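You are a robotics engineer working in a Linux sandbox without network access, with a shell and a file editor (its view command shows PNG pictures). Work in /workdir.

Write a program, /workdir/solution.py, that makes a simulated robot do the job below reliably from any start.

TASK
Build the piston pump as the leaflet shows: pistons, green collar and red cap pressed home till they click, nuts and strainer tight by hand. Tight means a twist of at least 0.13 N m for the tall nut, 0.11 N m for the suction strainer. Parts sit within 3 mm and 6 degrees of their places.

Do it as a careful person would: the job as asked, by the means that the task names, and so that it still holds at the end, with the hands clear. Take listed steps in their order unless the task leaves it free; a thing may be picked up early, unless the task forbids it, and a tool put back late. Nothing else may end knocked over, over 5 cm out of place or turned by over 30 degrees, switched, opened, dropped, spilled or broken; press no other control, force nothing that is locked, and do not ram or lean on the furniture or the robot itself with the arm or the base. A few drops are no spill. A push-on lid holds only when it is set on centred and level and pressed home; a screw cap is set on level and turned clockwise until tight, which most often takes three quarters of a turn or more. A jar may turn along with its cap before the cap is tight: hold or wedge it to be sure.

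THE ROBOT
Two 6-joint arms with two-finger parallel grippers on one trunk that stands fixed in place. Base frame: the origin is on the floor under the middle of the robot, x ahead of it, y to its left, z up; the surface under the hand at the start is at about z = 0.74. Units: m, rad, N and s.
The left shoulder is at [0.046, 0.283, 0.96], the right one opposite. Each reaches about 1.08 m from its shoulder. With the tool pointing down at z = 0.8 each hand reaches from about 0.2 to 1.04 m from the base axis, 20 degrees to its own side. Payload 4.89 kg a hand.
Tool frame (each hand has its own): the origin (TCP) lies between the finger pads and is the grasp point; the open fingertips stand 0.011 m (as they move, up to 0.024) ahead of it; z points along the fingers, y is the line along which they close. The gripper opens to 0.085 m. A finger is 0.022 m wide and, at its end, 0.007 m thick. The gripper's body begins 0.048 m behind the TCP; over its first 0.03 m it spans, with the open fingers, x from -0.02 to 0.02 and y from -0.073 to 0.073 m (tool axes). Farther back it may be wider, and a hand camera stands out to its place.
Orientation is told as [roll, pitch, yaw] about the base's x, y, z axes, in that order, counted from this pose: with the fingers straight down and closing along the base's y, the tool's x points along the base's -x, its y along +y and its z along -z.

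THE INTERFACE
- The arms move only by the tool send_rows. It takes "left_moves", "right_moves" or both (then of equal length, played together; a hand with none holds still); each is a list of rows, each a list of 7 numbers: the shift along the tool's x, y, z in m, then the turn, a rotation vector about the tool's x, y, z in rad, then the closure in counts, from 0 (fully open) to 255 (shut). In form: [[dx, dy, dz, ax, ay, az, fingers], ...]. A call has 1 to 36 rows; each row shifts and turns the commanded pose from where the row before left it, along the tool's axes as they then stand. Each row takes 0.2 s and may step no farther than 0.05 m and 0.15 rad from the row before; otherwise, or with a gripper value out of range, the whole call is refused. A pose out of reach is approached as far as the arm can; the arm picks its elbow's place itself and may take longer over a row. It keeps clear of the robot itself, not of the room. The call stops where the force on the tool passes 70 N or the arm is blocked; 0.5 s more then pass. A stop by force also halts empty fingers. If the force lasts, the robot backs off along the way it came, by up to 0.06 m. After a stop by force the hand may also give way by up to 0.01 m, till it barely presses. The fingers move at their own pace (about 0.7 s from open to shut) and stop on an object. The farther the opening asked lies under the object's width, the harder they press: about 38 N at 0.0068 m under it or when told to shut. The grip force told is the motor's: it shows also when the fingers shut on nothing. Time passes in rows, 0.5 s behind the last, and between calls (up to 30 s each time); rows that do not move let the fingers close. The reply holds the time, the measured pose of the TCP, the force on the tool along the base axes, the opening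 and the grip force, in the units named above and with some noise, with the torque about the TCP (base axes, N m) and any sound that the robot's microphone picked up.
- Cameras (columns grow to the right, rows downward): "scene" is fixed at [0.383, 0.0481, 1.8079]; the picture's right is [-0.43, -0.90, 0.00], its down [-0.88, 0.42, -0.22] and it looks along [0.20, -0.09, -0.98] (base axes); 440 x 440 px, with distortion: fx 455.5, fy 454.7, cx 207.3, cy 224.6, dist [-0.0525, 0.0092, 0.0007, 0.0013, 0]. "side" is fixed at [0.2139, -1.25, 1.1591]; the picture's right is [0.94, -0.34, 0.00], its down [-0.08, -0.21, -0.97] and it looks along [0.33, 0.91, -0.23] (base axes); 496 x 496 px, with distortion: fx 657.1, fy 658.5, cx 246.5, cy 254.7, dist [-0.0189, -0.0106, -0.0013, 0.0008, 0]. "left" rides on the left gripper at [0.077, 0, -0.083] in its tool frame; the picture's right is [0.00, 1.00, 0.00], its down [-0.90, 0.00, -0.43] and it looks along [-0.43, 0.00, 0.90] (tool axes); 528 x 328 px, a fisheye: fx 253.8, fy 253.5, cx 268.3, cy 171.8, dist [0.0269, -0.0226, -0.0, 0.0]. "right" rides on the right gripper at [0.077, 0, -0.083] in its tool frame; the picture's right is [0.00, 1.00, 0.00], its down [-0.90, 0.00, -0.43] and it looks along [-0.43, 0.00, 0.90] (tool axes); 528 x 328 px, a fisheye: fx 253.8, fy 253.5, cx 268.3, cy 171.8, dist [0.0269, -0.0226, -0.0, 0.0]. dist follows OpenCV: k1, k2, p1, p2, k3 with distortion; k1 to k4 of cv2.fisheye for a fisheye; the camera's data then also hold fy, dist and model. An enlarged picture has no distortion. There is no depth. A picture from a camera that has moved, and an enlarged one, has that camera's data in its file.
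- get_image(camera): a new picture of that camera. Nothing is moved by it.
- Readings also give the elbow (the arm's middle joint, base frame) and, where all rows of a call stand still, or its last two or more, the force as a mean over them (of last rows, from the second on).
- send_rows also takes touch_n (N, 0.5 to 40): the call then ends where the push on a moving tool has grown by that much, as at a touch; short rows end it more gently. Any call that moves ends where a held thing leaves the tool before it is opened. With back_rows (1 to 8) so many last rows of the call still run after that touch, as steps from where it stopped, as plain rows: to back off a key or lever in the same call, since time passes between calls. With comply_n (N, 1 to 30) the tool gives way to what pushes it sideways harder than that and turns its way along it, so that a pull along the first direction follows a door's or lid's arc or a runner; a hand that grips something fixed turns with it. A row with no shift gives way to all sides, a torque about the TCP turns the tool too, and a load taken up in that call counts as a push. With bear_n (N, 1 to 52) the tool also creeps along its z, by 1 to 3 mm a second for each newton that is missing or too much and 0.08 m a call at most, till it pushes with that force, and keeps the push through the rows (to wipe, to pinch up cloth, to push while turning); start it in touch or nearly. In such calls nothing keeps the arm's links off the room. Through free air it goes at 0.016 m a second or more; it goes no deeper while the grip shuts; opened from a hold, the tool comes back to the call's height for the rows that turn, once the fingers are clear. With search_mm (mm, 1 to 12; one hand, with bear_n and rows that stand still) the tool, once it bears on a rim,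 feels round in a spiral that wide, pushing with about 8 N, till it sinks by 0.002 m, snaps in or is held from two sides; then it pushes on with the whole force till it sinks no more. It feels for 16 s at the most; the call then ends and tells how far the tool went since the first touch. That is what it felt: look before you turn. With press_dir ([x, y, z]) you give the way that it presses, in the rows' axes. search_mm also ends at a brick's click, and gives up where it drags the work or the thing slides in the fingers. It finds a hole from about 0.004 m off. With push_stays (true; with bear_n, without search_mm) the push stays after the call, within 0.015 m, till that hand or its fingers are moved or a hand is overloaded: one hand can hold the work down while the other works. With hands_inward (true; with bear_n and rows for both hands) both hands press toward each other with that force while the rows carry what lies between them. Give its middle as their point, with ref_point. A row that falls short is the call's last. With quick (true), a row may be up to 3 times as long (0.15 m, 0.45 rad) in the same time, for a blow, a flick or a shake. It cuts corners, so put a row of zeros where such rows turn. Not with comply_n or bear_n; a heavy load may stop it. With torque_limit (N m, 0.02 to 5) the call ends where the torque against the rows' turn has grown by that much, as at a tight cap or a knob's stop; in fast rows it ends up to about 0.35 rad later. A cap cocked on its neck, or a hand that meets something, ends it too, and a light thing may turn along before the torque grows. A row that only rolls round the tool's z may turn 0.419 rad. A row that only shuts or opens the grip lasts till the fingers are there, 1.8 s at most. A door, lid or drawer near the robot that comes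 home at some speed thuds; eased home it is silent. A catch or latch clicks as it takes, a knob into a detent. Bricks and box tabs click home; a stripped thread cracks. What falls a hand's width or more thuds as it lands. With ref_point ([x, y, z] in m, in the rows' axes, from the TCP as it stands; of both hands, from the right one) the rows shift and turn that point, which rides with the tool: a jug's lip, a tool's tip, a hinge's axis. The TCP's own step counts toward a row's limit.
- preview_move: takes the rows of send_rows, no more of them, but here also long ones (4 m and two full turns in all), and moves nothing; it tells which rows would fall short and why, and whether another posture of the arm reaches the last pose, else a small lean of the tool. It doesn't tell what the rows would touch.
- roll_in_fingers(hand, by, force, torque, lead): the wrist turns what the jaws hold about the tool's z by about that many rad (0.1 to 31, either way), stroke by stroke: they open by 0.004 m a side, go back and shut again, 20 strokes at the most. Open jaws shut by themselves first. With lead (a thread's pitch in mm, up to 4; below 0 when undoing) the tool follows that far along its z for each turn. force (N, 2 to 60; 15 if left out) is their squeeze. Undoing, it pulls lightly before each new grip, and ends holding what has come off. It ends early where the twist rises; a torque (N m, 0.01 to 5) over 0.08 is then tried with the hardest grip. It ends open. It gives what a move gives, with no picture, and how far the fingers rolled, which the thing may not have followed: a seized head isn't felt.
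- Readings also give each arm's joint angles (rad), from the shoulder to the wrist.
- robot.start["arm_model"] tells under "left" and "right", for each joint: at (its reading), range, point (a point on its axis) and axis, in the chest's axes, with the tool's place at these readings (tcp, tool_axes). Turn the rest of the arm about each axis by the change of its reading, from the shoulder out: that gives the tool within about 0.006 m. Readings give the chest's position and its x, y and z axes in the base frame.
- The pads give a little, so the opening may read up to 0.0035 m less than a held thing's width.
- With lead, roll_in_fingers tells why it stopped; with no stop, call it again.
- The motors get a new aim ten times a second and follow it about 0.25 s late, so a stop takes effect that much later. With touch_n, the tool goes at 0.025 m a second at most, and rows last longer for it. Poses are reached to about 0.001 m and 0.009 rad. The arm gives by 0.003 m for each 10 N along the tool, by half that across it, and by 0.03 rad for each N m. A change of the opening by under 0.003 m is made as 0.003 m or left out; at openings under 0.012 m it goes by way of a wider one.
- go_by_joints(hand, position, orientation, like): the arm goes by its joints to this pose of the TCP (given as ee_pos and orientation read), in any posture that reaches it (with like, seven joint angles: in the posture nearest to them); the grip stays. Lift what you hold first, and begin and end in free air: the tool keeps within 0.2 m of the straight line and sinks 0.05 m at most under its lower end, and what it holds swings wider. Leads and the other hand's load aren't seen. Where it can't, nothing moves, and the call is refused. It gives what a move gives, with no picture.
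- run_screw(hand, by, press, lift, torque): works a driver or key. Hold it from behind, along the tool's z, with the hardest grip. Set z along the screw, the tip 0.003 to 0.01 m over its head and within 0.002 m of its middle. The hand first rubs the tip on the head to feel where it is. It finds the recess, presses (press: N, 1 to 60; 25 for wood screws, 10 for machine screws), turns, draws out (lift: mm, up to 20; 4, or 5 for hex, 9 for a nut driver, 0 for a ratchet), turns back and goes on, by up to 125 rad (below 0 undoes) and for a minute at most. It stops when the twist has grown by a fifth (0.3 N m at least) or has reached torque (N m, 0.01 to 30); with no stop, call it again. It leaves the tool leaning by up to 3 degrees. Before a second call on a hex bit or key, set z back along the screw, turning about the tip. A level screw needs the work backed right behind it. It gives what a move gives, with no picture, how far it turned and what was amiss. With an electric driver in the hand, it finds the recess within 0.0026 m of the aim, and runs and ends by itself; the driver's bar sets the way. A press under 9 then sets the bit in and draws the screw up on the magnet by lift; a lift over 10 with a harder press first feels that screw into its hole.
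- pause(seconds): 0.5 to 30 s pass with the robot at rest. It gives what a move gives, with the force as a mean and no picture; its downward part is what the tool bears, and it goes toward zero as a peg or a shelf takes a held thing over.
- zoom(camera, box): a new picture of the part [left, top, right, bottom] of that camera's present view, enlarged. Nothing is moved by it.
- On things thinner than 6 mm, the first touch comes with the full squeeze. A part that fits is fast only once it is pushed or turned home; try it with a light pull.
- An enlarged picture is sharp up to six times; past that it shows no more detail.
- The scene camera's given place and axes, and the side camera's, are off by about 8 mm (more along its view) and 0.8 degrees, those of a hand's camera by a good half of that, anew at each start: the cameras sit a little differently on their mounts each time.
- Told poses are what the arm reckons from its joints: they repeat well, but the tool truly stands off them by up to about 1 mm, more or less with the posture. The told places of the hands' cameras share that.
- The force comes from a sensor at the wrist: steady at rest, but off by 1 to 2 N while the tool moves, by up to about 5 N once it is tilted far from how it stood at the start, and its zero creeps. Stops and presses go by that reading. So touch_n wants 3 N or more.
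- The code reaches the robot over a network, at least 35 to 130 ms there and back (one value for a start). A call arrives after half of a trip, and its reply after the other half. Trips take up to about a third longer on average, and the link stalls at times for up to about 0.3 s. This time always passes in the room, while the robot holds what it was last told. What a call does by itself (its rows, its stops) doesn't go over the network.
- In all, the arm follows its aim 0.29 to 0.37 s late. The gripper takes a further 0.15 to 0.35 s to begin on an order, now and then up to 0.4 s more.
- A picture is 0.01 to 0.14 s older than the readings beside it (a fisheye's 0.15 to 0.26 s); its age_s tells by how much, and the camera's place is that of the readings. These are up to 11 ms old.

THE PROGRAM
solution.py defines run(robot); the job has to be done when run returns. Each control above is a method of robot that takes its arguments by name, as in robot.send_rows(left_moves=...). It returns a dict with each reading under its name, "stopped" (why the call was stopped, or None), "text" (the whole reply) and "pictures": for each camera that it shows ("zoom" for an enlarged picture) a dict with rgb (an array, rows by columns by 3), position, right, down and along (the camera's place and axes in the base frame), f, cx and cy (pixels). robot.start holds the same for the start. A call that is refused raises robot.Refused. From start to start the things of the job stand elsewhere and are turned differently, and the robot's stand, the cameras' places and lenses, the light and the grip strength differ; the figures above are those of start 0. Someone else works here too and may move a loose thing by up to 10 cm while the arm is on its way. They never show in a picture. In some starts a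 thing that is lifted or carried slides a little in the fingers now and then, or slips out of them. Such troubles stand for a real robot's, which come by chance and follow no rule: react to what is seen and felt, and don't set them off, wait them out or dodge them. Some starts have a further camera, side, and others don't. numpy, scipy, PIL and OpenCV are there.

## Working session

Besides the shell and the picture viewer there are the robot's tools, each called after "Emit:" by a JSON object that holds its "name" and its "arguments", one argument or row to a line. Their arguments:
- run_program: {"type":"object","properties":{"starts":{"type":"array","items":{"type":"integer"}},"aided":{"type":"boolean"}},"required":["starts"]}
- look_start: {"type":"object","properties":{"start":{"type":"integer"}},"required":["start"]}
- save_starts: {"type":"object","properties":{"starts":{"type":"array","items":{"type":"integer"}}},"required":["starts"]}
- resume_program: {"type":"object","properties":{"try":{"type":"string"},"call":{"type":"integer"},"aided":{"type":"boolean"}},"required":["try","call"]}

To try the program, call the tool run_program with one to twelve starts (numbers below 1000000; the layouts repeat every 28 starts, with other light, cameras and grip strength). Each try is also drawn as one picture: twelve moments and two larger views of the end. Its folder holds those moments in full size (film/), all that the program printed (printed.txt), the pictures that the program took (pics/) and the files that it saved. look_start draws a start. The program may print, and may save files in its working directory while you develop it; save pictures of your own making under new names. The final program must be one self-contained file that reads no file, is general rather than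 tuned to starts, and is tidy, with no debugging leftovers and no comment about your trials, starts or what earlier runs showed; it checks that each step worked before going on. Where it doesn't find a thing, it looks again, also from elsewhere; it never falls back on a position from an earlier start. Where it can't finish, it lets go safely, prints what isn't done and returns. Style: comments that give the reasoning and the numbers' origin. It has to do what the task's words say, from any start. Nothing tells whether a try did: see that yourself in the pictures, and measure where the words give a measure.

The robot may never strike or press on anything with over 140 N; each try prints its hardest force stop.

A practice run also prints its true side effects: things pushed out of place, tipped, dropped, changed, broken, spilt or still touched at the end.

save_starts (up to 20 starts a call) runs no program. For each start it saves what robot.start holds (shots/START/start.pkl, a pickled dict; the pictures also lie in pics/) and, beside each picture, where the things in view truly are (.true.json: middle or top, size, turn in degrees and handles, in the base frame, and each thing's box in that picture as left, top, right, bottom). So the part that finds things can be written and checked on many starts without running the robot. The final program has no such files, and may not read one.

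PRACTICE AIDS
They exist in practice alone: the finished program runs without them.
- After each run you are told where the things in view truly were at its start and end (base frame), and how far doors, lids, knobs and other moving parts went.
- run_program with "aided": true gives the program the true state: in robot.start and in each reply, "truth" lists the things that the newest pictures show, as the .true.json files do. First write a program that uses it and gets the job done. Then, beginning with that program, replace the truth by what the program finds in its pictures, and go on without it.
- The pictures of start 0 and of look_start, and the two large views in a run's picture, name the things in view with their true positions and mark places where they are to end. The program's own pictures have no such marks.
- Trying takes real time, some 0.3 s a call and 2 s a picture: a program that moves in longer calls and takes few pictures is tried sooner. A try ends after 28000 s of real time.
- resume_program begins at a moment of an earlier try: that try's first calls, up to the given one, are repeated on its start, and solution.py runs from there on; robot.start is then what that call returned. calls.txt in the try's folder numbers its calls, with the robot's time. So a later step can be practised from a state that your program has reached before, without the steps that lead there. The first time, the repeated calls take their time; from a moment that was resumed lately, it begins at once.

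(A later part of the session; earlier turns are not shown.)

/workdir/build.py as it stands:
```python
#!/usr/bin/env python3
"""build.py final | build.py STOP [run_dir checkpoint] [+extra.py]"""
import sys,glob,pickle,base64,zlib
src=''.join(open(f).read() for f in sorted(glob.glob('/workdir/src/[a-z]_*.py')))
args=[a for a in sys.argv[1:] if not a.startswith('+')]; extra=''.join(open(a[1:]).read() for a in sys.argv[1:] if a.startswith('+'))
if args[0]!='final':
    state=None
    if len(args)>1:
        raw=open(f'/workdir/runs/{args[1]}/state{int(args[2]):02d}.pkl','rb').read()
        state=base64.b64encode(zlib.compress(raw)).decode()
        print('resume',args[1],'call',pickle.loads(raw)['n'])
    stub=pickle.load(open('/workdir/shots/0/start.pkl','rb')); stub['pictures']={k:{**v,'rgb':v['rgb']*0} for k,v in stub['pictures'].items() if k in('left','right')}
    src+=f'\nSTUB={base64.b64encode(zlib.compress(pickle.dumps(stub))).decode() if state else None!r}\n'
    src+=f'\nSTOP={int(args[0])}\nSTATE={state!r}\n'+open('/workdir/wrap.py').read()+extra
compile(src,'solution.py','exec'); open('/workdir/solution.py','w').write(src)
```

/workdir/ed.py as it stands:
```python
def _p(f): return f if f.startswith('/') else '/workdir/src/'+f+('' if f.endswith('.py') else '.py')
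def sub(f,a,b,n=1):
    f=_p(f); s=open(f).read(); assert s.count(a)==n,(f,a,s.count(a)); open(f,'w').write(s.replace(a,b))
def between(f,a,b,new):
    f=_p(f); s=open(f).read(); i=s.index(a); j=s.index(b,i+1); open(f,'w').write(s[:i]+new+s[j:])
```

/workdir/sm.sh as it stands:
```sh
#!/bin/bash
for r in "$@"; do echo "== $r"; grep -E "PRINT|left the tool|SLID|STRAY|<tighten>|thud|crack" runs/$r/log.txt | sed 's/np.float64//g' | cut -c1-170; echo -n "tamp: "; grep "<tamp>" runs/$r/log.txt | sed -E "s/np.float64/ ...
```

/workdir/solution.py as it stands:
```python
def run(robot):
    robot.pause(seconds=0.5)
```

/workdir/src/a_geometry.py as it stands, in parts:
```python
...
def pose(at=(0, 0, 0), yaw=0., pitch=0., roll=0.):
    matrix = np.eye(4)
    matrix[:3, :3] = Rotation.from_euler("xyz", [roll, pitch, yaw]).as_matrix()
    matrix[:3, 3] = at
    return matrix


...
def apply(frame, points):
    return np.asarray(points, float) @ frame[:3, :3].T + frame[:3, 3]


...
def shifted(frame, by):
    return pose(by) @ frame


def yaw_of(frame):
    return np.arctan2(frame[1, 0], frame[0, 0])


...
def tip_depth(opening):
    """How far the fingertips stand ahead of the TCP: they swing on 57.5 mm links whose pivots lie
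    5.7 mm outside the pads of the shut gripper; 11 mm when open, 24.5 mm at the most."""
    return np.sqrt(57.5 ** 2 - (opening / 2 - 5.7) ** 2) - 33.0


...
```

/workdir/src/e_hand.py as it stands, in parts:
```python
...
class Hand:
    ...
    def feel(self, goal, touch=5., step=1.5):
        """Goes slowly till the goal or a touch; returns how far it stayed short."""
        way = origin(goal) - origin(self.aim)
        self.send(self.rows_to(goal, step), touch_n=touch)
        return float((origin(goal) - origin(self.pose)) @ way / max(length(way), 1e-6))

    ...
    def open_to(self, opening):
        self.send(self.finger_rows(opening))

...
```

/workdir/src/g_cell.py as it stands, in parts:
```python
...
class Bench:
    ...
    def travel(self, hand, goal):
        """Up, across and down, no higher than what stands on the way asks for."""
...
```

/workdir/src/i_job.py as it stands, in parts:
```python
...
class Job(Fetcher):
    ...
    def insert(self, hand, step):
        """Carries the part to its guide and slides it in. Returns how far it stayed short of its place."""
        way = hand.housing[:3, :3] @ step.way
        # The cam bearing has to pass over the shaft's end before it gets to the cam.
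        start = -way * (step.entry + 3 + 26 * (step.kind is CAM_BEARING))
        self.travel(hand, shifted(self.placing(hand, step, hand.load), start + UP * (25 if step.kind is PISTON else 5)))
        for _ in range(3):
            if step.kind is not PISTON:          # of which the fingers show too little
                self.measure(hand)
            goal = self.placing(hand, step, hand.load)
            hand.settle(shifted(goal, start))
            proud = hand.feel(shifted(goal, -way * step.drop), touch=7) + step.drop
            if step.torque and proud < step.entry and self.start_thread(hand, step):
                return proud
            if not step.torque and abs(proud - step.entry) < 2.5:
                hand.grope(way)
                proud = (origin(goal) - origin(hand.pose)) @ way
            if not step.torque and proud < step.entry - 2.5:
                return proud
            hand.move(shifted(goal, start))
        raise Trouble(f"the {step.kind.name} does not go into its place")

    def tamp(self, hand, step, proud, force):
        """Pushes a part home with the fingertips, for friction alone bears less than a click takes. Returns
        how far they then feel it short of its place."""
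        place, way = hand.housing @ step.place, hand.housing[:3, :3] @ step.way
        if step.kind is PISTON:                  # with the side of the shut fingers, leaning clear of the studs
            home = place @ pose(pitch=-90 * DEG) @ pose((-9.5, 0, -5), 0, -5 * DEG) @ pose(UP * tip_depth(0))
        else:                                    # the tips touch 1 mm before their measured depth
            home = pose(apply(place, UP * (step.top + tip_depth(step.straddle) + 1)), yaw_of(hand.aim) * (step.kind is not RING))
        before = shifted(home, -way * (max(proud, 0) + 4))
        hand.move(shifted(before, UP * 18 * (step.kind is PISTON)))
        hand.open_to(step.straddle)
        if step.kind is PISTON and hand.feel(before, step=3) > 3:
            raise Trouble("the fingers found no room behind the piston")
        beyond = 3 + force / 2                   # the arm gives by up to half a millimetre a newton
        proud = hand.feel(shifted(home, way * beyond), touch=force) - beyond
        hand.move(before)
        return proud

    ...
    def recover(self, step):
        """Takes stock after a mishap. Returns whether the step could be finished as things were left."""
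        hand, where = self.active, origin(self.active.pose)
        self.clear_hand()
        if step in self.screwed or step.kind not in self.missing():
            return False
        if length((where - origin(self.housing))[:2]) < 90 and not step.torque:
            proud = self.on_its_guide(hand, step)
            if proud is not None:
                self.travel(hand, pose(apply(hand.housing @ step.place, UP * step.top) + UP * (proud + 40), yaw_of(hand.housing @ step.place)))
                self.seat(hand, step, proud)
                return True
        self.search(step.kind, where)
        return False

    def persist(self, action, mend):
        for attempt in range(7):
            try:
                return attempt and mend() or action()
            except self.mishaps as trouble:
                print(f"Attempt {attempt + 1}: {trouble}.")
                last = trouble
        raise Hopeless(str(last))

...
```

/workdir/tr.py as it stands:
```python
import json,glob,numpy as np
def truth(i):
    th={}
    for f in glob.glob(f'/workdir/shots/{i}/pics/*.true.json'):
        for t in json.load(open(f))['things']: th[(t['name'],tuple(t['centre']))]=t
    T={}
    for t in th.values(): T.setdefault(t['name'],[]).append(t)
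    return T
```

```bash
cd /workdir && cat src/c_vision.py src/d_finding.py
```

```text
# --------------------------------------------------------------------------------------- vision

def camera_of(picture):
    frame = pose(np.array(picture["position"]) * 1000)
    frame[:3, :3] = Rotation.from_matrix(np.array([picture["right"], picture["down"], picture["along"]]).T).as_matrix()
    return frame


class View:
    """An enlarged (so undistorted) picture of a hand camera."""

    def __init__(self, picture, hand_pose, opening, mount_error, white, housing):
        self.rgb = picture["rgb"].astype(np.float32)
        self.smooth = cv2.GaussianBlur(self.rgb, (0, 0), 0.8)
        self.f, self.centre = picture["f"], np.array([picture["cx"], picture["cy"]])
        self.told = camera_of(picture)
        self.hand_pose, self.white, self.housing = hand_pose, white, housing
        self.fingers = [(finger_shape(opening), hand_pose)]
        self.fields = {}
        self.correct(mount_error)

    def correct(self, mount_error):
        self.camera = self.told @ mount_error
        self.eye = origin(self.camera)

    def project(self, points):
        q = (points - self.eye) @ self.camera[:3, :3]
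        return self.centre + self.f * q[..., :2] / np.maximum(q[..., 2:], 1)

    def project_edges(self, points, tangents):
        """The edges' pixels and their normals in the picture."""
        pixels = self.project(points)
        along = self.project(points + 0.1 * tangents) - pixels
        return pixels, np.c_[along[:, 1], -along[:, 0]] / np.linalg.norm(along, axis=1)[:, None]

    def holds(self, points, margin=4):
        pixels = self.project(points)
        return ((pixels > margin) & (pixels < np.array(self.rgb.shape[1::-1]) - 1 - margin)).all(axis=-1)

    def on_level(self, pixels, z):
        """The points at height z that these pixels show."""
        rays = np.append((pixels - self.centre) / self.f, np.ones_like(pixels[..., :1]), axis=-1) @ self.camera[:3, :3].T
        return self.eye + rays * (z - self.eye[2]) / rays[..., 2:]

    def pixel_size(self, point):
        return length(point - self.eye) / self.f

    @property
    def scale(self):
        """The size of a pixel on the bench, in the picture's middle."""
        return self.pixel_size(self.on_level(np.array(self.rgb.shape[1::-1]) / 2, self.housing[2, 3]))

    def colours(self, points):
        """White-balanced colours at these points; NaN outside the picture."""
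        pixels = self.project(points).astype(np.float32).reshape(-1, points.shape[-2], 2)
        found = cv2.remap(self.smooth, pixels, None, cv2.INTER_LINEAR, borderValue=(np.nan,) * 3)
        return found.reshape(points.shape) / self.white

    def tint(self, colours):
        """1 where the picture has one of these colours, else 0."""
        if "names" not in self.fields:
            self.fields["names"] = colour_names(self.smooth / self.white)
        if colours not in self.fields:
            self.fields[colours] = np.isin(self.fields["names"], colours.split()).astype(np.float32)
        return self.fields[colours]

    def sample(self, field, points, shifts):
        """A field's values at the points: one row for each of the shifts that they are moved by."""
        base = ((points - self.eye) @ self.camera[:3, :3]).astype(np.float32)
        moves = (shifts @ self.camera[:3, :3]).astype(np.float32)
        f, cx, cy, rows = *np.float32([self.f, *self.centre]), []
        for first in range(0, len(moves), 4000):
            x, y, z = (moves[first:first + 4000, k, None] + base[:, k] for k in range(3))
            rows.append(cv2.remap(field, x / z * f + cx, y / z * f + cy, cv2.INTER_LINEAR).reshape(len(x), -1))
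        return np.vstack(rows)

    def painted(self, frame, patches, shifts=np.zeros((1, 3))):
        """For each shift, the share of a part's telling points that have their colour."""
        return np.min([self.sample(self.tint(colours), apply(frame, points), shifts).mean(axis=1) for points, colours in patches], axis=0)

    def field(self, blur):
        """Edge direction at each pixel as (cos, sin) of twice its angle, of length 1 at a clear edge and
        0 in smooth shading. It depends neither on the brightness nor on which side is the brighter."""
        blur = max(round(blur * 4) / 4, 0.5)
        if blur not in self.fields:
            image = cv2.GaussianBlur(self.rgb, (0, 0), max(0.7, 0.6 * blur))
            gx, gy = (cv2.Sobel(image, cv2.CV_32F, *d, scale=1 / 8) for d in ((1, 0), (0, 1)))
            xx, yy, xy = ((a * b).sum(axis=2) for a, b in ((gx, gx), (gy, gy), (gx, gy)))
            faint = (8 / max(1.3, blur)) ** 2            # a step of some 15 grey levels counts half
            field = np.dstack([xx - yy, 2 * xy]) / (xx + yy + faint)[..., None]
            self.fields[blur] = cv2.GaussianBlur(field, (0, 0), 0.4 * blur)
        return self.fields[blur]

    def edges_near(self, points, tangents, reach):
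        """For each model edge, the picture's clearest edge within reach pixels across it: its pixel, the
        normal, and a weight that is 0 where there is none."""
        pixels, normals = self.project_edges(points, tangents)
        steps = span(reach + 1, 0.5)
        across = pixels[:, None] + normals[:, None] * steps[:, None]
        along = normals[:, None, ::-1] * [-1, 1]
        profile = sum(cv2.remap(self.smooth, (across + k * along).astype(np.float32), None, cv2.INTER_CUBIC,
                                borderMode=cv2.BORDER_REPLICATE) for k in (-1, 0, 1)) / 3
        slope = np.linalg.norm(profile[:, 2:] - profile[:, :-2], axis=2)
        before, peak, after, steps = slope[:, :-2], slope[:, 1:-1], slope[:, 2:], steps[2:-2]
        merit = np.where((peak >= before) & (peak > after), np.sqrt(peak) * np.exp(-(steps / reach) ** 2), 0)
        best = np.arange(len(points)), merit.argmax(axis=1)
        a, b, c = before[best], peak[best], after[best]
        offset = steps[best[1]] + np.clip(0.25 * (a - c) / np.minimum(a - 2 * b + c, -1e-6), -0.25, 0.25)
        return pixels + normals * offset[:, None], normals, (merit[best] > 0) * np.clip((b - 3) / 12, 0, 1)


def edge_scores(view, shape, frame, shifts, step, others=(), most=120):
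    """How well the picture shows the shape at a frame, moved by each of the shifts (step apart): 1 if it shows
    every edge. Also returns how many of the shape's points can be seen."""
    points, tangents = shape.seen(frame, view, others)
    if len(points) < 12:
        return np.zeros(len(shifts)), 0
    some = np.linspace(0, len(points) - 1, min(most, len(points))).astype(int)
    placed = apply(frame, points[some])
    _, n = view.project_edges(placed, tangents[some] @ frame[:3, :3].T)
    wanted = np.c_[n[:, 0] ** 2 - n[:, 1] ** 2, 2 * n[:, 0] * n[:, 1]].astype(np.float32).ravel()
    return view.sample(view.field(step / view.pixel_size(origin(frame))), placed, shifts) @ wanted / len(some), len(points)


def scan(view, shape, frames, shifts, step, others=(), patches=(), most=120):
    """For each frame the (score, pose) of the best shift, best first; the patches' colours count too."""
    results = []
    for frame in frames:
        scores, _ = edge_scores(view, shape, frame, shifts, step, others, most)
        if patches:
            scores *= np.minimum(view.painted(frame, patches, shifts) / 0.7, 1)
        results.append((float(scores.max()), shifted(frame, shifts[scores.argmax()])))
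    return sorted(results, key=lambda result: -result[0])


def agreement(view, shape, frame, others=()):
    """The score and the count of points for this one pose."""
    scores, count = edge_scores(view, shape, frame, np.zeros((1, 3)), 1.5 * view.pixel_size(origin(frame)), others)
    return float(scores[0]), count


def adjust(views, shape, place, leeway, reaches, others=()):
    """Least squares on the edges. place(x, view) gives the shape's pose for the unknowns x (and may
    correct the view); leeway is how far each unknown is expected from 0, in its own unit. Returns x and
    the share of the model's edges that the pictures show within a pixel."""
    leeway = np.maximum(leeway, 1e-5)
    x = np.zeros(len(leeway))
    for reach in reaches:
        matches = []
        for view in views:
            frame = place(x, view)
            points, tangents = shape.seen(frame, view, others)
            if len(points):
                matches.append((view, points, *view.edges_near(apply(frame, points), tangents @ frame[:3, :3].T, reach)))
        if not matches:
            return x, 0.

        def misfit(trial):
            return np.concatenate([((view.project(apply(place(trial, view), points)) - pixels) * normals).sum(axis=1)
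                                   for view, points, pixels, normals, _ in matches])
        clear = np.concatenate([match[4] for match in matches])
        error = misfit(x)
        slopes = np.array([misfit(x + 1e-3 * unit) - error for unit in np.diag(leeway)]).T / 1e-3
        step = np.zeros(len(x))
        for _ in range(6):
            weight = clear / (1 + ((error + slopes @ step) / (0.35 * reach)) ** 2) ** 2
            # Neighbouring edge points err together, so that about 25 of them count as one measurement.
            normal = slopes.T @ (slopes * weight[:, None]) + 25 * np.eye(len(x))
            step = -np.linalg.solve(normal, slopes.T @ (weight * error) + 25 * x / leeway)
        x = x + step * leeway
    return x, float(np.mean((np.abs(misfit(x)) < 1) & (clear > 0.15)))


def refine(view, shape, frame, leeway, pivot=(0, 0, 0), others=()):
    """Fits one thing in one view. leeway is for shifts along and turns about the base's axes; the turns
    are about the pivot, a point of the thing. Returns the share of edges found, and the pose."""
    about = pose(apply(frame, pivot))
    rest = inverse(about) @ frame
    start = float(np.clip(0.7 / view.pixel_size(origin(frame)), 2, 5))
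    x, share = adjust([view], shape, lambda x, _: about @ nudge(x) @ rest, leeway,
                      (start, start, (start + 2) / 2, 2, 2, 2), others)
    return share, about @ nudge(x) @ rest


# ------------------------------------------------------------------------------- finding things

# Hues as (log red/green, log green/blue), with the housing's deck taken as white.
HUES = {"grey": (0, 0), "red": (1.4, 0.05), "orange": (0.55, 0.57), "brass": (0.15, 0.5), "green": (-0.85, 0.6),
        "mat": (-0.45, 0.12), "blue": (-0.45, -0.45)}
COLOURS = np.array([*HUES, "dark"])
# Of a fit's quality: true ones reach 0.7 to 0.98, chance ones about 0.5; a faint one is worth a closer look.
FAINT, LIKELY, SURE = 0.35, 0.58, 0.8


def colour_names(colours):
    logs = np.log(np.nan_to_num(colours) + 0.04)
    hues = logs[..., :2] - logs[..., 1:]
    nearest = np.argmin([((hues - hue) ** 2).sum(axis=-1) for hue in HUES.values()], axis=0)
    return COLOURS[np.where((nearest == 0) & (colours[..., 1] < 0.5), -1, nearest)]


class Thing:
    """A part that has been seen. It rests on a surface so high over the bench, or is a stray (level None) that
    lies on other things; rack is what holds it, if any."""

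    def __init__(self, kind, frame, quality=1., level=0., rack=None):
        if kind.reversible and tilt_of(frame) > 110 * DEG:
            frame = frame @ upside_down(kind.height)[0]
        self.kind, self.frame, self.quality, self.level, self.rack = kind, frame, quality, level, rack

    @property
    def middle(self):
        return apply(self.frame, self.kind.middle)

    @property
    def outline(self):
        return apply(self.frame, self.kind.look(self.frame).shape.points)

    @property
    def askew(self):
        return self.kind.quarter_turns(self.frame) > 0.15

    def overlaps(self, other):
        if (self.kind is TRAY) != (other.kind is TRAY):
            return False
        for rack, part in ((self, other), (other, self)):
            if rack.kind is RACK and part.kind is not RACK:
                x, y, _ = apply(inverse(rack.frame), part.middle)
                return -22 + 12 * (part.kind is PISTON) < x < 10 and abs(y) < 70      # its pistons pass for other parts
        return length((self.middle - other.middle)[:2]) < 0.75 * (self.kind.radius + other.kind.radius)


def judge(views, kind, frame, share, others=()):
    """The weight of a fit among its rivals, and the Thing. All attitudes are weighed by the part's fullest
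    model; of two with the same outline, the one that also accounts for a hole weighs more."""
    def shown(shape):
        scores, counts = np.array([agreement(view, shape, frame, others) for view in views]).T
        return scores @ counts / max(counts.sum(), 1), counts.sum()
    look, (score, count) = kind.look(frame), shown(kind.side.shape)
    quality = (share + shown(look.shape)[0]) / 2 / look.clarity
    return (score - FAINT * kind.side.clarity) * np.sqrt(count), Thing(kind, frame, quality)


def weightiest(fits):
    return max(fits, key=lambda fit: fit[0], default=(0, None))[1]


def fits_of(view, kind, results, leeway, others=()):
    """Refines the results of a scan, and judges those that look like the part."""
    fits = []
    for score, frame in results:
        look = kind.look(frame)
        if score > 0.25 * look.clarity:
            share, frame = refine(view, look.shape, frame, leeway, pivot=kind.middle, others=others)
            if view.painted(frame, look.patches) >= 0.5 and view.holds(apply(frame, kind.shape.points), 0).mean() > 0.9:
                fits.append(judge([view], kind, frame, share, others))
    return fits


def locate(view, kind, near, level, reach, fallen=True, others=()):
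    """The best match for a part that rests within reach of a point, on a surface so high; or None."""
    spot = np.r_[near[:2], view.housing[2, 3] + level]
    fine = max(1.5 * view.pixel_size(spot), 0.4)
    step, fits = max(fine, 1., kind.radius / 30), []
    for rest, period in kind.rests + kind.falls * fallen:
        rest, look = shifted(rest, -apply(rest, kind.middle) * [1, 1, 0]), kind.look(rest)
        pace = np.clip(2.2 * step / np.linalg.norm(apply(rest, look.shape.points)[:, :2], axis=1).max(), 4 * DEG, 20 * DEG)
        turns = np.arange(-period / 2, period / 2, pace) if period else [0]
        results = scan(view, look.shape, [pose(spot, turn) @ rest for turn in turns], grid(reach, step), step, others, look.patches)
        # Coarse steps may leave the best on the next of its rings, or its holes beside the true ones.
        about = pose(apply(results[0][1], kind.middle))
        turned = [about @ pose(yaw=turn) @ inverse(about) @ results[0][1] for turn in span(pace / 2 * (period > 0), pace / 6)]
        results = results[:4] + scan(view, look.shape, turned, grid(2, fine), fine, others, look.patches)[:1]
        leans = 0 < tilt_of(rest) < 60 * DEG     # on something, at no set angle
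        fits += fits_of(view, kind, results, [2, 2, 1, 0.15, 0.15, 0.3] if leans else [2, 2, 0.3, 0, 0, period / 6], others)
    thing = weightiest(fits)
    return thing and Thing(kind, thing.frame, thing.quality, level)


def attitudes(kind):
    """All the ways in which a part may be turned about its middle, so close that its edges move by 6 mm at most."""
    step = min(6 / np.linalg.norm(kind.shape.points - kind.middle, axis=1).max(), 18 * DEG)
    steepest = 30 if kind is RING else 105 if kind.reversible else 181
    spins = np.arange(0, kind.period, 90 * DEG if kind is CAMSHAFT else step) if kind.period else [0]
    return [pose(yaw=turn, pitch=tilt) @ pose(yaw=spin) @ pose(-kind.middle) for tilt in np.arange(0, steepest * DEG, step)
            for turn in np.linspace(0, 2 * np.pi, int(2 * np.pi * np.sin(tilt) / step) + 1, endpoint=False) for spin in spins]


def stray(views, kind, low, high, others):
    """The best match in several views for a part in any attitude whose middle is near the line from low to high."""
    def best_shifts(frames, shifts, step, others=()):
        results = []
        for frame in frames:
            shape = kind.look(frame).shape
            scores, counts = zip(*[edge_scores(view, shape, frame, shifts, step, others, 70) for view in views])
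            weights = (np.array(counts) @ np.array(scores) / max(sum(counts), 1) - 0.15) * np.sqrt(sum(counts))
            results.append((weights.max(), shifted(frame, shifts[weights.argmax()])))
        return [frame for _, frame in sorted(results, key=lambda result: -result[0])]
    line = np.linspace(low, high, int(length(high - low) / 3)) - (low + high) / 2
    shifts = (line[:, None] + grid(7 + kind.radius / 4, 2)).reshape(-1, 3)
    rough = best_shifts([shifted(frame, (low + high) / 2) for frame in attitudes(kind)], shifts, 2)
    close = np.vstack([grid(2, 1) + UP * z for z in span(3, 1.5)])
    fits = []
    for frame in best_shifts(rough[:200], close, 1.2, others)[:25]:
        about = frame @ pose(kind.middle)

        def place(x, _=None):
            return about @ nudge(x) @ pose(-kind.middle)
        leeway = [2, 2, 2, 0.2, 0.2, 0.2 * (kind.period > 0)]
        x, share = adjust(views, kind.look(frame).shape, place, leeway, (7, 6, 5, 4, 3, 2, 2), others)
        buried = np.mean(sum(shape.contains(apply(inverse(where) @ place(x), 0.7 * kind.shape.points + 0.3 * kind.middle))
                             for shape, where in others) > 0)
        if buried < 0.15:
            fits.append(judge(views, kind, place(x), share, others))
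    thing = weightiest(fits)
    return thing and Thing(kind, thing.frame, thing.quality, None)


def slid(view, kind, held):
    """The pose of a part in the hand, if it is seen to have slid down the pads or swung between them since it
    was held so; else None. One picture tells little along its line of sight, so no other shift is looked for."""
    hand, middle = view.hand_pose, apply(held, kind.middle)
    play = grid(1.2, 0.6) @ hand[:3, :3].T
    swung = [hand @ pose(middle, pitch=pitch) @ pose(-middle) @ held for pitch in span(21 * DEG, 3 * DEG)]
    down = np.array([(x, y, -z) for x in span(0.5, 0.5) for y in span(1.2, 0.6) for z in np.arange(0, 12, 0.7)])
    kept, moved = scan(view, kind.shape, [hand @ held], play, 0.7), scan(view, kind.shape, swung, down @ hand[:3, :3].T, 0.7)
    # By chance the wider search gains up to 0.05; a slide of 3 mm costs the old pose 0.13 or more.
    return inverse(hand) @ moved[0][1] if moved[0][0] > max(kept[0][0] + 0.12, 0.45) else None


def blobs(view, mask, level):
    """The patches of a mask that lie wholly in the picture: (mask, middle pixel, half size in mm, area)."""
    mask = cv2.morphologyEx(mask.astype(np.uint8), cv2.MORPH_OPEN, np.ones((2, 2)))
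    count, labels, stats, _ = cv2.connectedComponentsWithStats(cv2.morphologyEx(mask, cv2.MORPH_CLOSE, np.ones((3, 3))))
    for label, (left, top, width, height, area) in enumerate(stats[1:], 1):
        centre = np.array([left + (width - 1) / 2, top + (height - 1) / 2])
        scale = view.pixel_size(view.on_level(centre, level))
        if area * scale ** 2 > 40 and min(left, top, mask.shape[1] - left - width, mask.shape[0] - top - height) > 0:
            yield labels == label, centre, max(width, height) * scale / 2, area * scale ** 2


def covered(view, things):
    """The mask of these things, each given by points on it."""
    mask = np.zeros(view.rgb.shape[:2], np.uint8)
    for points in things:
        cv2.fillConvexPoly(mask, cv2.convexHull(view.project(points).round().astype(np.int32)), 1)
    return mask


def arrivals(view, before, kind, known):
    """The pixels where a picture shows something of this part's size that an earlier one from the same place
    did not, apart from the known things; the largest first."""
    pixels = np.dstack(np.indices(view.rgb.shape[:2])[::-1]).astype(float)
    pixels = before.project(view.on_level(pixels, view.housing[2, 3] + DECK / 2)).astype(np.float32)
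    old, box = cv2.remap(before.smooth, pixels, None, cv2.INTER_LINEAR, borderMode=cv2.BORDER_REPLICATE), np.ones((3, 3))
    old *= np.median((view.smooth + 1) / (old + 1), axis=(0, 1))  # the exposure differs
    # An edge may have moved by a pixel; grain and soft shadows change less than this.
    new = (np.maximum(view.smooth - cv2.dilate(old, box), cv2.erode(old, box) - view.smooth) > 10 + 0.07 * old).any(axis=2)
    new &= (view.tint("blue mat") == 0) & (cv2.dilate(covered(view, known), np.ones((5, 5))) == 0)
    patches = blobs(view, cv2.morphologyEx(np.uint8(new), cv2.MORPH_CLOSE, np.ones((7, 7))), view.housing[2, 3])
    return [centre for _, centre, _, area in sorted(patches, key=lambda patch: -patch[3]) if area > 0.6 * kind.radius ** 2]


def things_in(view, kinds, known, fallen):
    """The matches for these kinds of parts in a picture, apart from the known things."""
    bench, blue, mask = view.housing[2, 3], view.tint("blue"), np.uint8(view.tint("blue mat") == 0)
    # No part is 60 mm wide both ways. What is, is the leaflet or the bench beyond the mat, which a part may touch.
    size = 2 * int(30 / view.scale) + 1
    taken = cv2.morphologyEx(mask, cv2.MORPH_OPEN, np.ones((size, size)))
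    mask[cv2.dilate(taken | covered(view, known), np.ones((3, 3))) > 0] = 0
    found = []
    for blob, centre, size, area in blobs(view, mask, bench):
        around = cv2.dilate(blob.astype(np.uint8), np.ones((9, 9))).astype(bool) & ~blob
        level = TRAY_TOP * (blue[around].mean() > 0.6)
        for kind in sorted([kind for kind in kinds if kind not in (RACK, TRAY)], key=lambda kind: abs(size - kind.radius)):
            amount = area * view.tint(kind.colours)[blob].mean()
            if 0.6 * kind.radius < size < 110 and amount > 0.25 * kind.radius ** 2:
                spot = view.on_level(centre, bench + level + 0.6 * kind.height)
                found.append(locate(view, kind, spot, level, max(size - kind.radius, 0) + 7, fallen))
                if found[-1] and found[-1].quality > SURE and size < 1.4 * kind.radius:
                    break                        # this part is all there is to the patch
    for _, centre, size, area in blobs(view, blue, bench):
        kind = RACK if area < 12000 else TRAY                     # they cover some 6000 and 23000 square mm
        if kind in kinds and 50 < size < 130:
            found.append(locate(view, kind, view.on_level(centre, bench + 15), 0, 20))
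    return [thing for thing in found if thing]


def free_mat(view):
    """Points on the bench, 3 mm or so apart, that have 25 mm of bare mat on all sides."""
    size = 2 * int(25 / view.scale) + 1
    mask = cv2.medianBlur(view.tint("mat").astype(np.uint8), 7)   # scratches and specks don't count
    rows, columns = np.nonzero(cv2.erode(mask, np.ones((size, size)), borderValue=0)[::4, ::4])
    return view.on_level(4. * np.c_[columns, rows], view.housing[2, 3])


def distinct(things):
    """Of things that claim the same place, the one that fits best."""
    kept = []
    for thing in sorted(things, key=lambda thing: -thing.quality):
        if not any(thing.overlaps(other) for other in kept):
            kept.append(thing)
    return kept


def find_housing(view, bench):
    """Its rim first, then its turn. None if it is not in the picture."""
    rim = Shape(4.).circle(70.5, DECK).circle(22, DECK).circle(11.15, SEAT - 0.7).drum([(71, 15), (71, DECK - 1)], bore=21, outline=False)
    middle = view.on_level(np.array(view.rgb.shape[1::-1]) / 2, bench)
    score, frame = scan(view, rim, [pose(middle)], grid(300, 2.5), 2.5)[0]
    turned = scan(view, HOUSING, [frame @ pose(yaw=yaw) for yaw in span(np.pi, 4 * DEG)], grid(6, 2), 2, most=300)
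    return turned[0][1] if score > 0.5 and turned[0][0] > 0.35 else None


def find_leaflet(view, near):
    """By its foot, with paper behind it and mat before it. None if it is not in the picture."""
    row = np.array([(0, y, 0) for y in span(CARD_HALF - 10, 20)])
    patches = [(row + (15 * CARD_LEAN, 0, 15), "grey dark"), (row - (12, 0, 0), "mat")]
    results = scan(view, CARD, [pose(near, turn) for turn in span(24 * DEG, 2 * DEG)], grid(170, 5), 5, patches=patches)
    return results[0][1] if results[0][0] > FAINT else None


def calibrate(views, housing):
    """The error of a camera's mount and the housing's pose, such that all views of it agree; with the
    share of its edges that they then show."""
    def place(x, view):
        view.correct(nudge(x[:6]))
        return shifted(housing, x[6:9]) @ pose(yaw=x[9])

    def misfit(x):
        return np.concatenate([(view.project(apply(place(x * leeway, view), marks)) - pixels).ravel()
                               for view, pixels in zip(views, seen)] + [3 * x])
    marks, seen, leeway = HOUSING.points[::10], [], np.array([5, 5, 8, 0.01, 0.01, 0.01, 20, 20, 20, 0.05])
    for view in views:                           # each view by itself gives a first answer
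        frames = [shifted(housing, UP * dz) @ pose(yaw=yaw) for dz in span(15, 3) for yaw in span(3 * DEG, 1.5 * DEG)]
        frame = scan(view, HOUSING, frames, grid(24, 1.5), 1.5, most=250)[0][1]
        seen.append(view.project(apply(refine(view, HOUSING, frame, [3, 3, 3, 0.02, 0.02, 0.02])[1], marks)))
    first = least_squares(misfit, np.zeros(10), loss="soft_l1").x * leeway
    x, share = adjust(views, HOUSING, lambda x, view: place(first + x, view), leeway, (3, 2, 2, 2))
    return nudge((first + x)[:6]), place(first + x, views[0]), share
```

```bash
cd /workdir && sed -n 428,450p runs/036_start38/log.txt | cut -c1-260; grep -h "<insert>" runs/03[0-6]*/log.txt | sed 's/np.float64//' | awk '{print $2,$3,$4}' | sort | uniq -c | sort -k2 | awk '{print $2,$3,$4}' | tr '\n' ' ' | cut -c1-3000
```

```text
328  right=4 touch_n=5.0 c=132 | t539 at[ 39.8 321.5  25.8  23.1  -0.   -0.1] err[ 0.4 -0.3 -0.5] F[0.9 0.9 1.8] Tq[-0.14  0.16  0.  ] w41.2 f0.1 || 
329  right=1 c=255 | t540 at[ 39.8 321.5  25.8  23.1  -0.   -0.1] err[ 0.4 -0.3 -0.5] F[0.5 0.7 1.5] Tq[-0.12  0.09  0.01] w32.8 f37.1 || 
   <grasp> ('green collar', array([ -0.25,   0.05, -25.78, -29.77,   0.06,   0.1 ]))
330  right=16 c=255 | t544 at[  0.3  -0.3 114.7   0.2   0.1  -0.2] err[ 0.  -0.3 -0.1] F[0.2 0.9 1.4] Tq[-0.14  0.08  0.01] w32.8 f36.7 || 
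331 pause seconds=0.5 || 
332 zoom camera=right box=[200, 154, 320, 274] EXTRA [('4.09 times; it has an f, cx and cy of its own', '')]
   held@332 green collar kept 0.65 
   <measure> [ -0.25   0.05 -25.78 -29.77   0.06   0.1 ]
333  right=1 c=255 | t546 at[  0.2  -0.5 109.2   0.2   0.1  -0.1] err[-0.1 -0.5 -0.6] F[0.6 0.2 1.7] Tq[-0.02  0.11  0.02] w32.8 f36.7 || 
334  right=18 touch_n=7 c=255 | t548 at[  0.4  -0.4 104.3   0.2   0.1  -0.2] err[ 0.1 -0.4 21.5] F[0.6 0.5 0.5] Tq[-0.07  0.12 -0.02] w32.8 f36.9 || stopped in row 7 (right hand): the force on the tool changed by as much as was asked; the commanded pose now li
335  right=8 bear_n=9 search_mm=3.5 press_dir=[-0.  0.  1.] c=255 | t567 at[ 1.8 -1.1 81.8  0.2 -0.2 -0. ] err[  1.4  -0.7 -22.5] F[1.3 1.7 8. ] Tq[-0.08  0.01  0.  ] w32.8 f37.3 || the right tool went since the first touch: [0.0008, -0.0009, -0.0003] EXTRA [(
   <insert> ('green collar', np.float64(1.0))
336  right=1 c=135 | t569 at[ 1.8 -1.  81.9  0.2 -0.2 -0. ] err[  1.4  -0.6 -22.4] F[0.5 0.7 1.2] Tq[-0.12  0.11 -0.01] w39.6 f0.0 || 
337  right=1 c=135 | t570 at[ 1.2 -1.9 90.4  0.2 -0.2 -0. ] err[  0.8  -1.5 -25.6] F[0.4 1.  0.5] Tq[-0.15  0.07 -0.02] w39.6 f0.0 || 
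PRINT Attempt 1: the right arm did not get where it was sent: out of reach.
338  right=4 c=135 | t571 at[-26.1  -0.5 167.6   0.2   0.2  -0.2] err[ 0.1  0.1 -0.1] F[0.9 0.6 0.8] Tq[-0.1   0.15 -0.01] w39.6 f0.1 || 
339  right=1 c=0 | t572 at[-26.   -0.3 167.5   0.2   0.3  -0.2] err[ 0.1  0.2 -0.1] F[1.2 0.8 0.7] Tq[-0.13  0.19 -0.01] w85.2 f0.1 || 
340 pause seconds=0.5 || 
341 zoom camera=right box=[168, 73, 360, 265] EXTRA [('2.49 times; it has an f, cx and cy of its own', '')]
   housing moved [0.86 0.06 0.  ]
   <on_its_guide> 1.1717031217229077
342  right=19 c=0 | t579 at[  0.7   0.4 104.2 -89.7   0.3  -0.2] err[0.7 0.4 0. ] F[0.5 0.6 1.4] Tq[-0.1   0.11  0.  ] w85.2 f0.0 || 
343  right=1 c=0 | t580 at[  0.    0.7  94.2 -90.1   0.1   0.1] err[0.  0.7 0.7] F[2.  3.  2.8] Tq[-0.1   0.2  -0.11] w85.2 f0.3 || 
('cam bearing', 7.9) ('cam bearing', 8.0) ('cam bearing', 8.1) ('cam bearing', 8.2) ('cam bearing', 8.3) ('cam bearing', 8.7) ('cam bearing', 9.6) ('camshaft', -0.1)  ('camshaft', -0.2)  ('camshaft', -0.4)  ('camshaft', 0.1)  ('camshaft', 0.3)  ('camshaft', 1.0)  ('camshaft', 2.6)  ('collector ring', (-0.2)) ('collector ring', (0.7)) ('collector ring', 0.8) ('collector ring', 0.9) ('collector ring', 1.0) ('collector ring', 1.1) ('collector ring', 1.2) ('collector ring', 22.2) ('green collar', (1.0)) ('green collar', 1.6) ('green collar', 1.7) ('green collar', 1.8) ('green collar', 2.2) ('green collar', 2.9) ('green collar', 23.2) ('green collar', 23.4) ('green collar', 3.0) ('green collar', 3.8) ('main bearing', 2.6) ('main bearing', 3.5) ('main bearing', 3.7) ('main bearing', 3.8) ('main bearing', 3.9) ('main bearing', 4.0) ('main bearing', 4.1) ('main bearing', 4.3) ('main bearing', 4.4) ('pump element', (0.7)) ('pump element', -0.1) ('pump element', -0.2) ('pump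 element', -0.3) ('pump element', 0.0) ('pump element', 0.1) ('pump element', 0.2) ('pump element', 0.3) ('pump element', 0.4) ('pump element', 0.5) ('pump element', 0.8) ('pump element', 1.1) ('pump element', 1.9) ('red cap', (-0.8)) ('red cap', (0.3)) ('red cap', 0.3) ('red cap', 0.4) ('red cap', 0.6) ('red cap', 0.7) ('red cap', 0.8) ('red cap', 1.2) ('sprung piston', 0.1) ('sprung piston', 0.2) ('sprung piston', 0.3) ('sprung piston', 0.4) ('sprung piston', 0.5) ('sprung piston', 0.6) ('sprung piston', 0.7) ('sprung piston', 0.8) ('sprung piston', 0.9) ('sprung piston', 1.0) ('sprung piston', 1.1) ('sprung piston', 1.2) ('suction strainer', 5.2) ('suction strainer', 5.4) ('suction strainer', 5.6) ('suction strainer', 5.7) ('suction strainer', 6.2) ('tall nut', 10.0) ('tall nut', 10.1) ('tall nut', 10.2) ('tall nut', 10.3) ('tall nut', 10.4) ('tall nut', 11.0) ('tall nut', 11.2) ('tall nut', 11.4) ('tall nut', 12.3) ('tall nut', 9.0) ('tall nut', 9.6) ('tall nut', 9.7) ('tall nut', 9.8) ('tall nut', 9.9) ('transfer tube', 0.7) ('transfer tube', 0.8) ('transfer tube', 0.9) ('transfer tube', 1.0) ('transfer tube', 1.1) ('transfer tube', 1.2) ('transfer tube', 1.3) ('transfer tube', 1.6) 
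```

```bash
cd /workdir && cp -r src bak/src_i && cat > /tmp/e1.py <<'EOF'
from ed import *
sub('i_job','''            proud = hand.feel(shifted(goal, -way * step.drop), touch=7) + step.drop
''','''            # A part that is 1 mm off pushes back with 7 N on its chamfer; the collar is a close fit besides.
            proud = hand.feel(shifted(goal, -way * step.drop), touch=14 if step.kind is COLLAR else 7) + step.drop
''')
sub('i_job','''    def tamp(self, hand, step, proud, force):
        """Pushes a part home with the fingertips, for friction alone bears less than a click takes. Returns
        how far they then feel it short of its place."""
        place, way = hand.housing @ step.place, hand.housing[:3, :3] @ step.way
        if step.kind is PISTON:                  # with the side of the shut fingers, leaning clear of the studs
            home = place @ pose(pitch=-90 * DEG) @ pose((-9.5, 0, -5), 0, -5 * DEG) @ pose(UP * tip_depth(0))
        else:                                    # the tips touch 1 mm before their measured depth
            home = pose(apply(place, UP * (step.top + tip_depth(step.straddle) + 1)), yaw_of(hand.aim) * (step.kind is not RING))
        before''','''    def tamping(self, hand, step):
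        """The hand's pose when its fingertips bear on a part that is home."""
        place = hand.housing @ step.place
        if step.kind is PISTON:                  # with the side of the shut fingers, leaning clear of the studs
            return place @ pose(pitch=-90 * DEG) @ pose((-9.5, 0, -5), 0, -5 * DEG) @ pose(UP * tip_depth(0))
        high = step.top + tip_depth(step.straddle) + 1            # the tips touch 1 mm before their measured depth
        return pose(apply(place, UP * high), yaw_of(hand.aim) * (step.kind is not RING))

    def tamp(self, hand, step, proud, force):
        """Pushes a part home with the fingertips, for friction alone bears less than a click takes. Returns
        how far they then feel it short of its place."""
        home, way = self.tamping(hand, step), hand.housing[:3, :3] @ step.way
        before''')
sub('i_job','''                self.travel(hand, pose(apply(hand.housing @ step.place, UP * step.top) + UP * (proud + 40), yaw_of(hand.housing @ step.place)))
''','''                hand.open_to(step.straddle)
                self.travel(hand, shifted(self.tamping(hand, step), UP * (proud + 30)))
''')
sub('i_job','for attempt in range(7):','for attempt in range(10):')
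EOF
python3 /tmp/e1.py 2>&1 || PYTHONPATH=/workdir python3 /tmp/e1.py; grep -n "tamping" src/i_job.py; grep -h "^cal right" runs/03*/log.txt | cut -c1-200 | head -12
```

```text
49:    def tamping(self, hand, step):
60:        home, way = self.tamping(hand, step), hand.housing[:3, :3] @ step.way
219:                self.travel(hand, shifted(self.tamping(hand, step), UP * (proud + 30)))
cal right [ 0.97  2.02  2.73  0.12 -0.31  0.38] [ 635.1  -116.58  739.83    0.48    0.      0.  ] [142.64 150.19 149.79]
cal right [-1.22  4.99 -9.87 -0.52  0.04 -0.03] [685.59 -66.   739.96   0.09   0.     0.  ] [169.53 168.21 164.47]
cal right [ 0.37  3.75  3.    0.61 -0.08 -0.35] [ 634.39 -166.3   740.26   -0.15    0.      0.  ] [191.67 182.45 173.56]
cal right [ 0.1   2.26 -2.91 -0.09  0.35 -0.05] [584.58 -66.58 739.82  -0.13   0.     0.  ] [192.29 201.47 196.76]
cal right [ 4.27 -4.08  3.31  0.22  0.28 -0.36] [484.35 -67.01 739.74   0.05   0.     0.  ] [182.43 174.1  160.34]
cal right [ 0.13 -4.08 -1.16  0.17 -0.47  0.26] [685.79 -66.77 740.06   0.01   0.     0.  ] [184.02 176.68 170.73]
cal right [-1.61 -2.82  5.31  0.36 -0.19  0.65] [ 733.87 -214.47  739.63   -0.32    0.      0.  ] [194.44 193.22 184.43]
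cal right [ 2.64 -3.86 -2.2   0.46  0.15 -0.12] [483.55 -65.7  740.49   0.03   0.     0.  ] [142.38 140.57 139.8 ]
cal right [  3.86   1.18 -12.53   0.33   0.2   -0.44] [ 733.97 -215.15  740.37   -0.02    0.      0.  ] [204.9  165.87 145.16]
cal right [ 2.77  2.81 -3.2  -0.37 -0.1  -0.25] [ 683.79 -215.14  740.18    0.03    0.      0.  ] [160.14 157.23 149.93]
cal right [-0.02 -0.7   2.13  0.32 -0.14 -0.56] [ 684.57 -114.85  741.44   -0.17    0.      0.  ] [164.81 171.63 171.37]
cal right [ 3.77  2.4   0.52 -0.17  0.08 -0.21] [ 585.8  -216.78  741.3     0.01    0.      0.  ] [177.08 170.46 163.86]
```

```bash
cd /workdir && ./build.py 20 && time python3 t17.py 2>&1 | tail -32 | cut -c1-220; nproc
```

```text
0 [633. -14.] l l l l l l l r r - r r r(r tube room 0) r r r r - - 2s
1 [ 633. -214.] r r r r r r r r r - r r r r r r r - - 2s
2 [ 583. -164.] r r r r r r r r r - r r r(r tube tilt 0 [ -67. -242.]->[-110. -240.] lean 0) r r r r(ll nut tilt 35 [ -15. -167.]->[  10. -240.] lean 10) - - 2s
3 [ 533. -114.] r r r r r r r r r - r r r r r r r - - 2s
4 [583. -64.] r r r r r r r r r - r r r r r r r(ll nut tilt 34 [ -45. -263.]->[  10. -240.] lean 34) - - 2s
5 [ 583. -114.] r r r r r r r r r - r r r r r r r - - 2s
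6 [ 733. -214.] r r r r r r r r r - r r r r r r r - - 1s
7 [ 683. -114.] r r r r r r l r r - r r r r r r r(ll nut room 1)(ll nut tilt 0 [ -39. -247.]->[  10. -240.] lean 0) - - 2s
8 [583. -64.] r r r r r r r r r - r r r r r r r - - 2s
9 [683. -64.] r r r l l l l l l - l r r r r r r - - 1s
10 [ 583. -214.] r r r r r r r r r - r r r(r tube tilt 0 [  39. -135.]->[ 130. -120.] lean 0) r r r r - - 2s
11 [533. -64.] r r r r r r r r r - r r r(r tube tilt 90 [-116.   70.]->[-170.  120.] lean 62) r r r r - - 1s
12 [ 633. -114.] r r r r r r r r r - r r r r r r r(ll nut tilt 36 [ -42. -178.]->[-110. -180.] lean 35) - - 1s
13 [533. -64.] r r r r r r r r r - r r r r r r r - - 1s
14 [533. -14.] r r r r r r l r r - r r r r r r r - - 1s
15 [ 633. -114.] r r r r r r r r r - r r r r r r r - - 1s
16 [683. -64.] r r r r r r l r r - r r r r r r r - - 1s
17 [ 533. -164.] r r r r r r r r r - r r r r r r r - - 1s
18 [683. -64.] r r r l l l l l l - l l r r r r r(ll nut tilt 34 [ -24. -202.]->[  10. -240.] lean 9) - - 1s
19 [ 633. -164.] r r r r r r r r r - r r r r r r r(ll nut tilt 38 [ -45. -167.]->[-110. -180.] lean 38) - - 1s
20 [683. -14.] r r r r l l l l l - l l r r r r r - - 1s
21 [683. -14.] l l l l l l l r r - r r r r r r r - - 1s
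22 [783.  36.] l l l l l l l r l - l l r r r(ll nut tilt 0 [  30. -190.]->[-110. -180.] lean 0) r r - - 1s
23 [ 733. -214.] r r r r r r r r r - r r r r r r r - - 1s
24 [583. -64.] r r r r r r r r l - l r r(r tube tilt 0 [ 107. -254.]->[ 130. -300.] lean 0) r r r r(ll nut tilt 34 [ -15. -170.]->[  10. -240.] lean 9) - - 1s
25 [483. -64.] r r r r r r r r r - r r r r r r r(ll nut tilt 33 [ -27. -232.]->[  10. -240.] lean 8) - - 2s
26 [ 633. -114.] r r r r r r r r r - r r r r r r r - - 1s
27 [ 683. -214.] r r r r r r r r r - r r r r r r r - - 1s
2
real	0m41.961s
user	0m41.370s
sys	0m0.127s
```

Emit:
{"name": "run_program", "arguments": {
  "starts": [36,41]
}}

```text
start 36: the program ran to its end; ended at 664 s after 399 calls; force stops 0; side effects: none; picture: runs/040_start36/film.png
truly, at the start (base frame, m): main bearing middle [0.444, 0.101, 0.746], turned 162.0 degrees; camshaft middle [0.517, -0.408, 0.772], turned -97.0 degrees; cam bearing middle [0.46, 0.024, 0.747], turned -152.0 degrees; pump element middle [0.542, 0.081, 0.753], turned -146.0 degrees; transfer tube middle [0.397, -0.375, 0.755], turned 67.0 degrees; pump element middle [0.616, 0.213, 0.753], turned 179.0 degrees; transfer tube middle [0.449, -0.049, 0.755], turned -72.0 degrees; pump element middle [0.503, 0.182, 0.753], turned 158.0 degrees; transfer tube middle [0.731, -0.254, 0.755], turned 49.0 degrees; collector ring middle [0.678, -0.545, 0.755], turned 175.0 degrees; sprung piston middle [0.685, 0.216, 0.758], turned -90.0 degrees; tall nut middle [0.553, -0.232, 0.77], turned -90.0 degrees; sprung piston middle [0.685, 0.17, 0.758], turned -90.0 degrees; tall nut middle [0.633, -0.282, 0.762], turned -78.0 degrees; sprung piston middle [0.685, 0.124, 0.758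], turned -90.0 degrees; tall nut middle [0.582, -0.305, 0.762], turned -87.0 degrees
truly, at the end (base frame, m): main bearing middle [0.585, -0.065, 0.773], turned 131.0 degrees; camshaft middle [0.585, -0.067, 0.789], turned -91.0 degrees; cam bearing middle [0.585, -0.067, 0.788], turned -167.0 degrees; pump element middle [0.636, -0.065, 0.787], turned 176.0 degrees; transfer tube middle [0.397, -0.375, 0.755], turned 67.0 degrees; pump element middle [0.559, -0.11, 0.787], turned 55.0 degrees; transfer tube middle [0.449, -0.049, 0.755], turned -72.0 degrees; pump element middle [0.559, -0.021, 0.787], turned -47.0 degrees; transfer tube middle [0.731, -0.254, 0.755], turned 49.0 degrees; collector ring middle [0.678, -0.545, 0.755], turned 175.0 degrees; sprung piston middle [0.567, -0.034, 0.788], turned 30.0 degrees; tall nut middle [0.553, -0.232, 0.77], turned -90.0 degrees; sprung piston middle [0.567, -0.097, 0.788], turned 150.0 degrees; tall nut middle [0.633, -0.282, 0.762], turned -78.0 degrees; sprung piston middle [0.621, -0.065, 0.788], turned -90.0 degrees; tall nut middle [0.582, -0.305, 0.762], turned -87.0 degrees
Attempt 1: the pump element is no longer where it was.
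Attempt 1: the sprung piston is not in the fingers as it should be.
Attempt 1: the green collar is not in the fingers as it should be.
Attempt 2: the fingers have no way to get at the green collar.
Attempt 3: the fingers have no way to get at the green collar.
Attempt 4: the fingers have no way to get at the green collar.
Attempt 5: the fingers have no way to get at the green collar.
Attempt 6: the fingers have no way to get at the green collar.
Attempt 7: the fingers have no way to get at the green collar.
Attempt 8: the fingers have no way to get at the green collar.
Attempt 9: the fingers have no way to get at the green collar.
Attempt 10: the fingers have no way to get at the green collar.
Given up: the fingers have no way to get at the green collar.
Not done: green collar, transfer tube, transfer tube, transfer tube, collector ring, tall nut, tall nut, tall nut, red cap, suction strainer.
fitted 9 calls 399 real 959

start 41: the program ran to its end; ended at 1324 s after 760 calls; force stops 0; side effects: none; picture: runs/040_start41/film.png
truly, at the start (base frame, m): main bearing middle [0.695, -0.032, 0.746], turned 75.0 degrees; camshaft middle [0.692, -0.135, 0.772], turned -30.0 degrees; cam bearing middle [0.554, 0.243, 0.747], turned 158.0 degrees; pump element middle [0.576, 0.055, 0.753], turned 164.0 degrees; transfer tube middle [0.541, -0.183, 0.755], turned 172.0 degrees; pump element middle [0.44, 0.066, 0.753], turned 180.0 degrees; transfer tube middle [0.427, -0.183, 0.755], turned -64.0 degrees; pump element middle [0.455, 0.15, 0.753], turned -155.0 degrees; transfer tube middle [0.693, -0.257, 0.755], turned -51.0 degrees; collector ring middle [0.652, -0.441, 0.755], turned -156.0 degrees; sprung piston middle [0.635, 0.216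, 0.758], turned -90.0 degrees; tall nut middle [0.575, -0.27, 0.762], turned -74.0 degrees; sprung piston middle [0.635, 0.17, 0.758], turned -90.0 degrees; tall nut middle [0.526, -0.287, 0.762], turned -95.0 degrees; sprung piston middle [0.635, 0.124, 0.758], turned -90.0 degrees; tall nut middle [0.571, -0.323, 0.762], turned -93.0 degrees
truly, at the end (base frame, m): main bearing middle [0.534, -0.065, 0.773], turned 60.0 degrees; camshaft middle [0.534, -0.067, 0.789], turned -90.0 degrees; cam bearing middle [0.534, -0.067, 0.788], turned 114.0 degrees; pump element middle [0.509, -0.109, 0.787], turned 66.0 degrees; transfer tube middle [0.513, -0.103, 0.808], turned 81.0 degrees; pump element middle [0.509, -0.02, 0.787], turned -51.0 degrees; transfer tube middle [0.513, -0.027, 0.808], turned -79.0 degrees; pump element middle [0.586, -0.065, 0.787], turned -174.0 degrees; transfer tube middle [0.579, -0.065, 0.808], turned -52.0 degrees; collector ring middle [0.535, -0.065, 0.829], turned -90.0 degrees; sprung piston middle [0.517, -0.096, 0.788], turned 150.0 degrees; tall nut middle [0.562, -0.017, 0.833], turned 94.0 degrees; sprung piston middle [0.517, -0.033, 0.788], turned 30.0 degrees; tall nut middle [0.481, -0.076, 0.833], turned 65.0 degrees; sprung piston middle [0.571, -0.065, 0.788], turned -90.0 degrees; tall nut middle [0.562, -0.112, 0.833], turned 81.0 degrees
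The pump is built.
fitted 19 calls 760 real 2964
```

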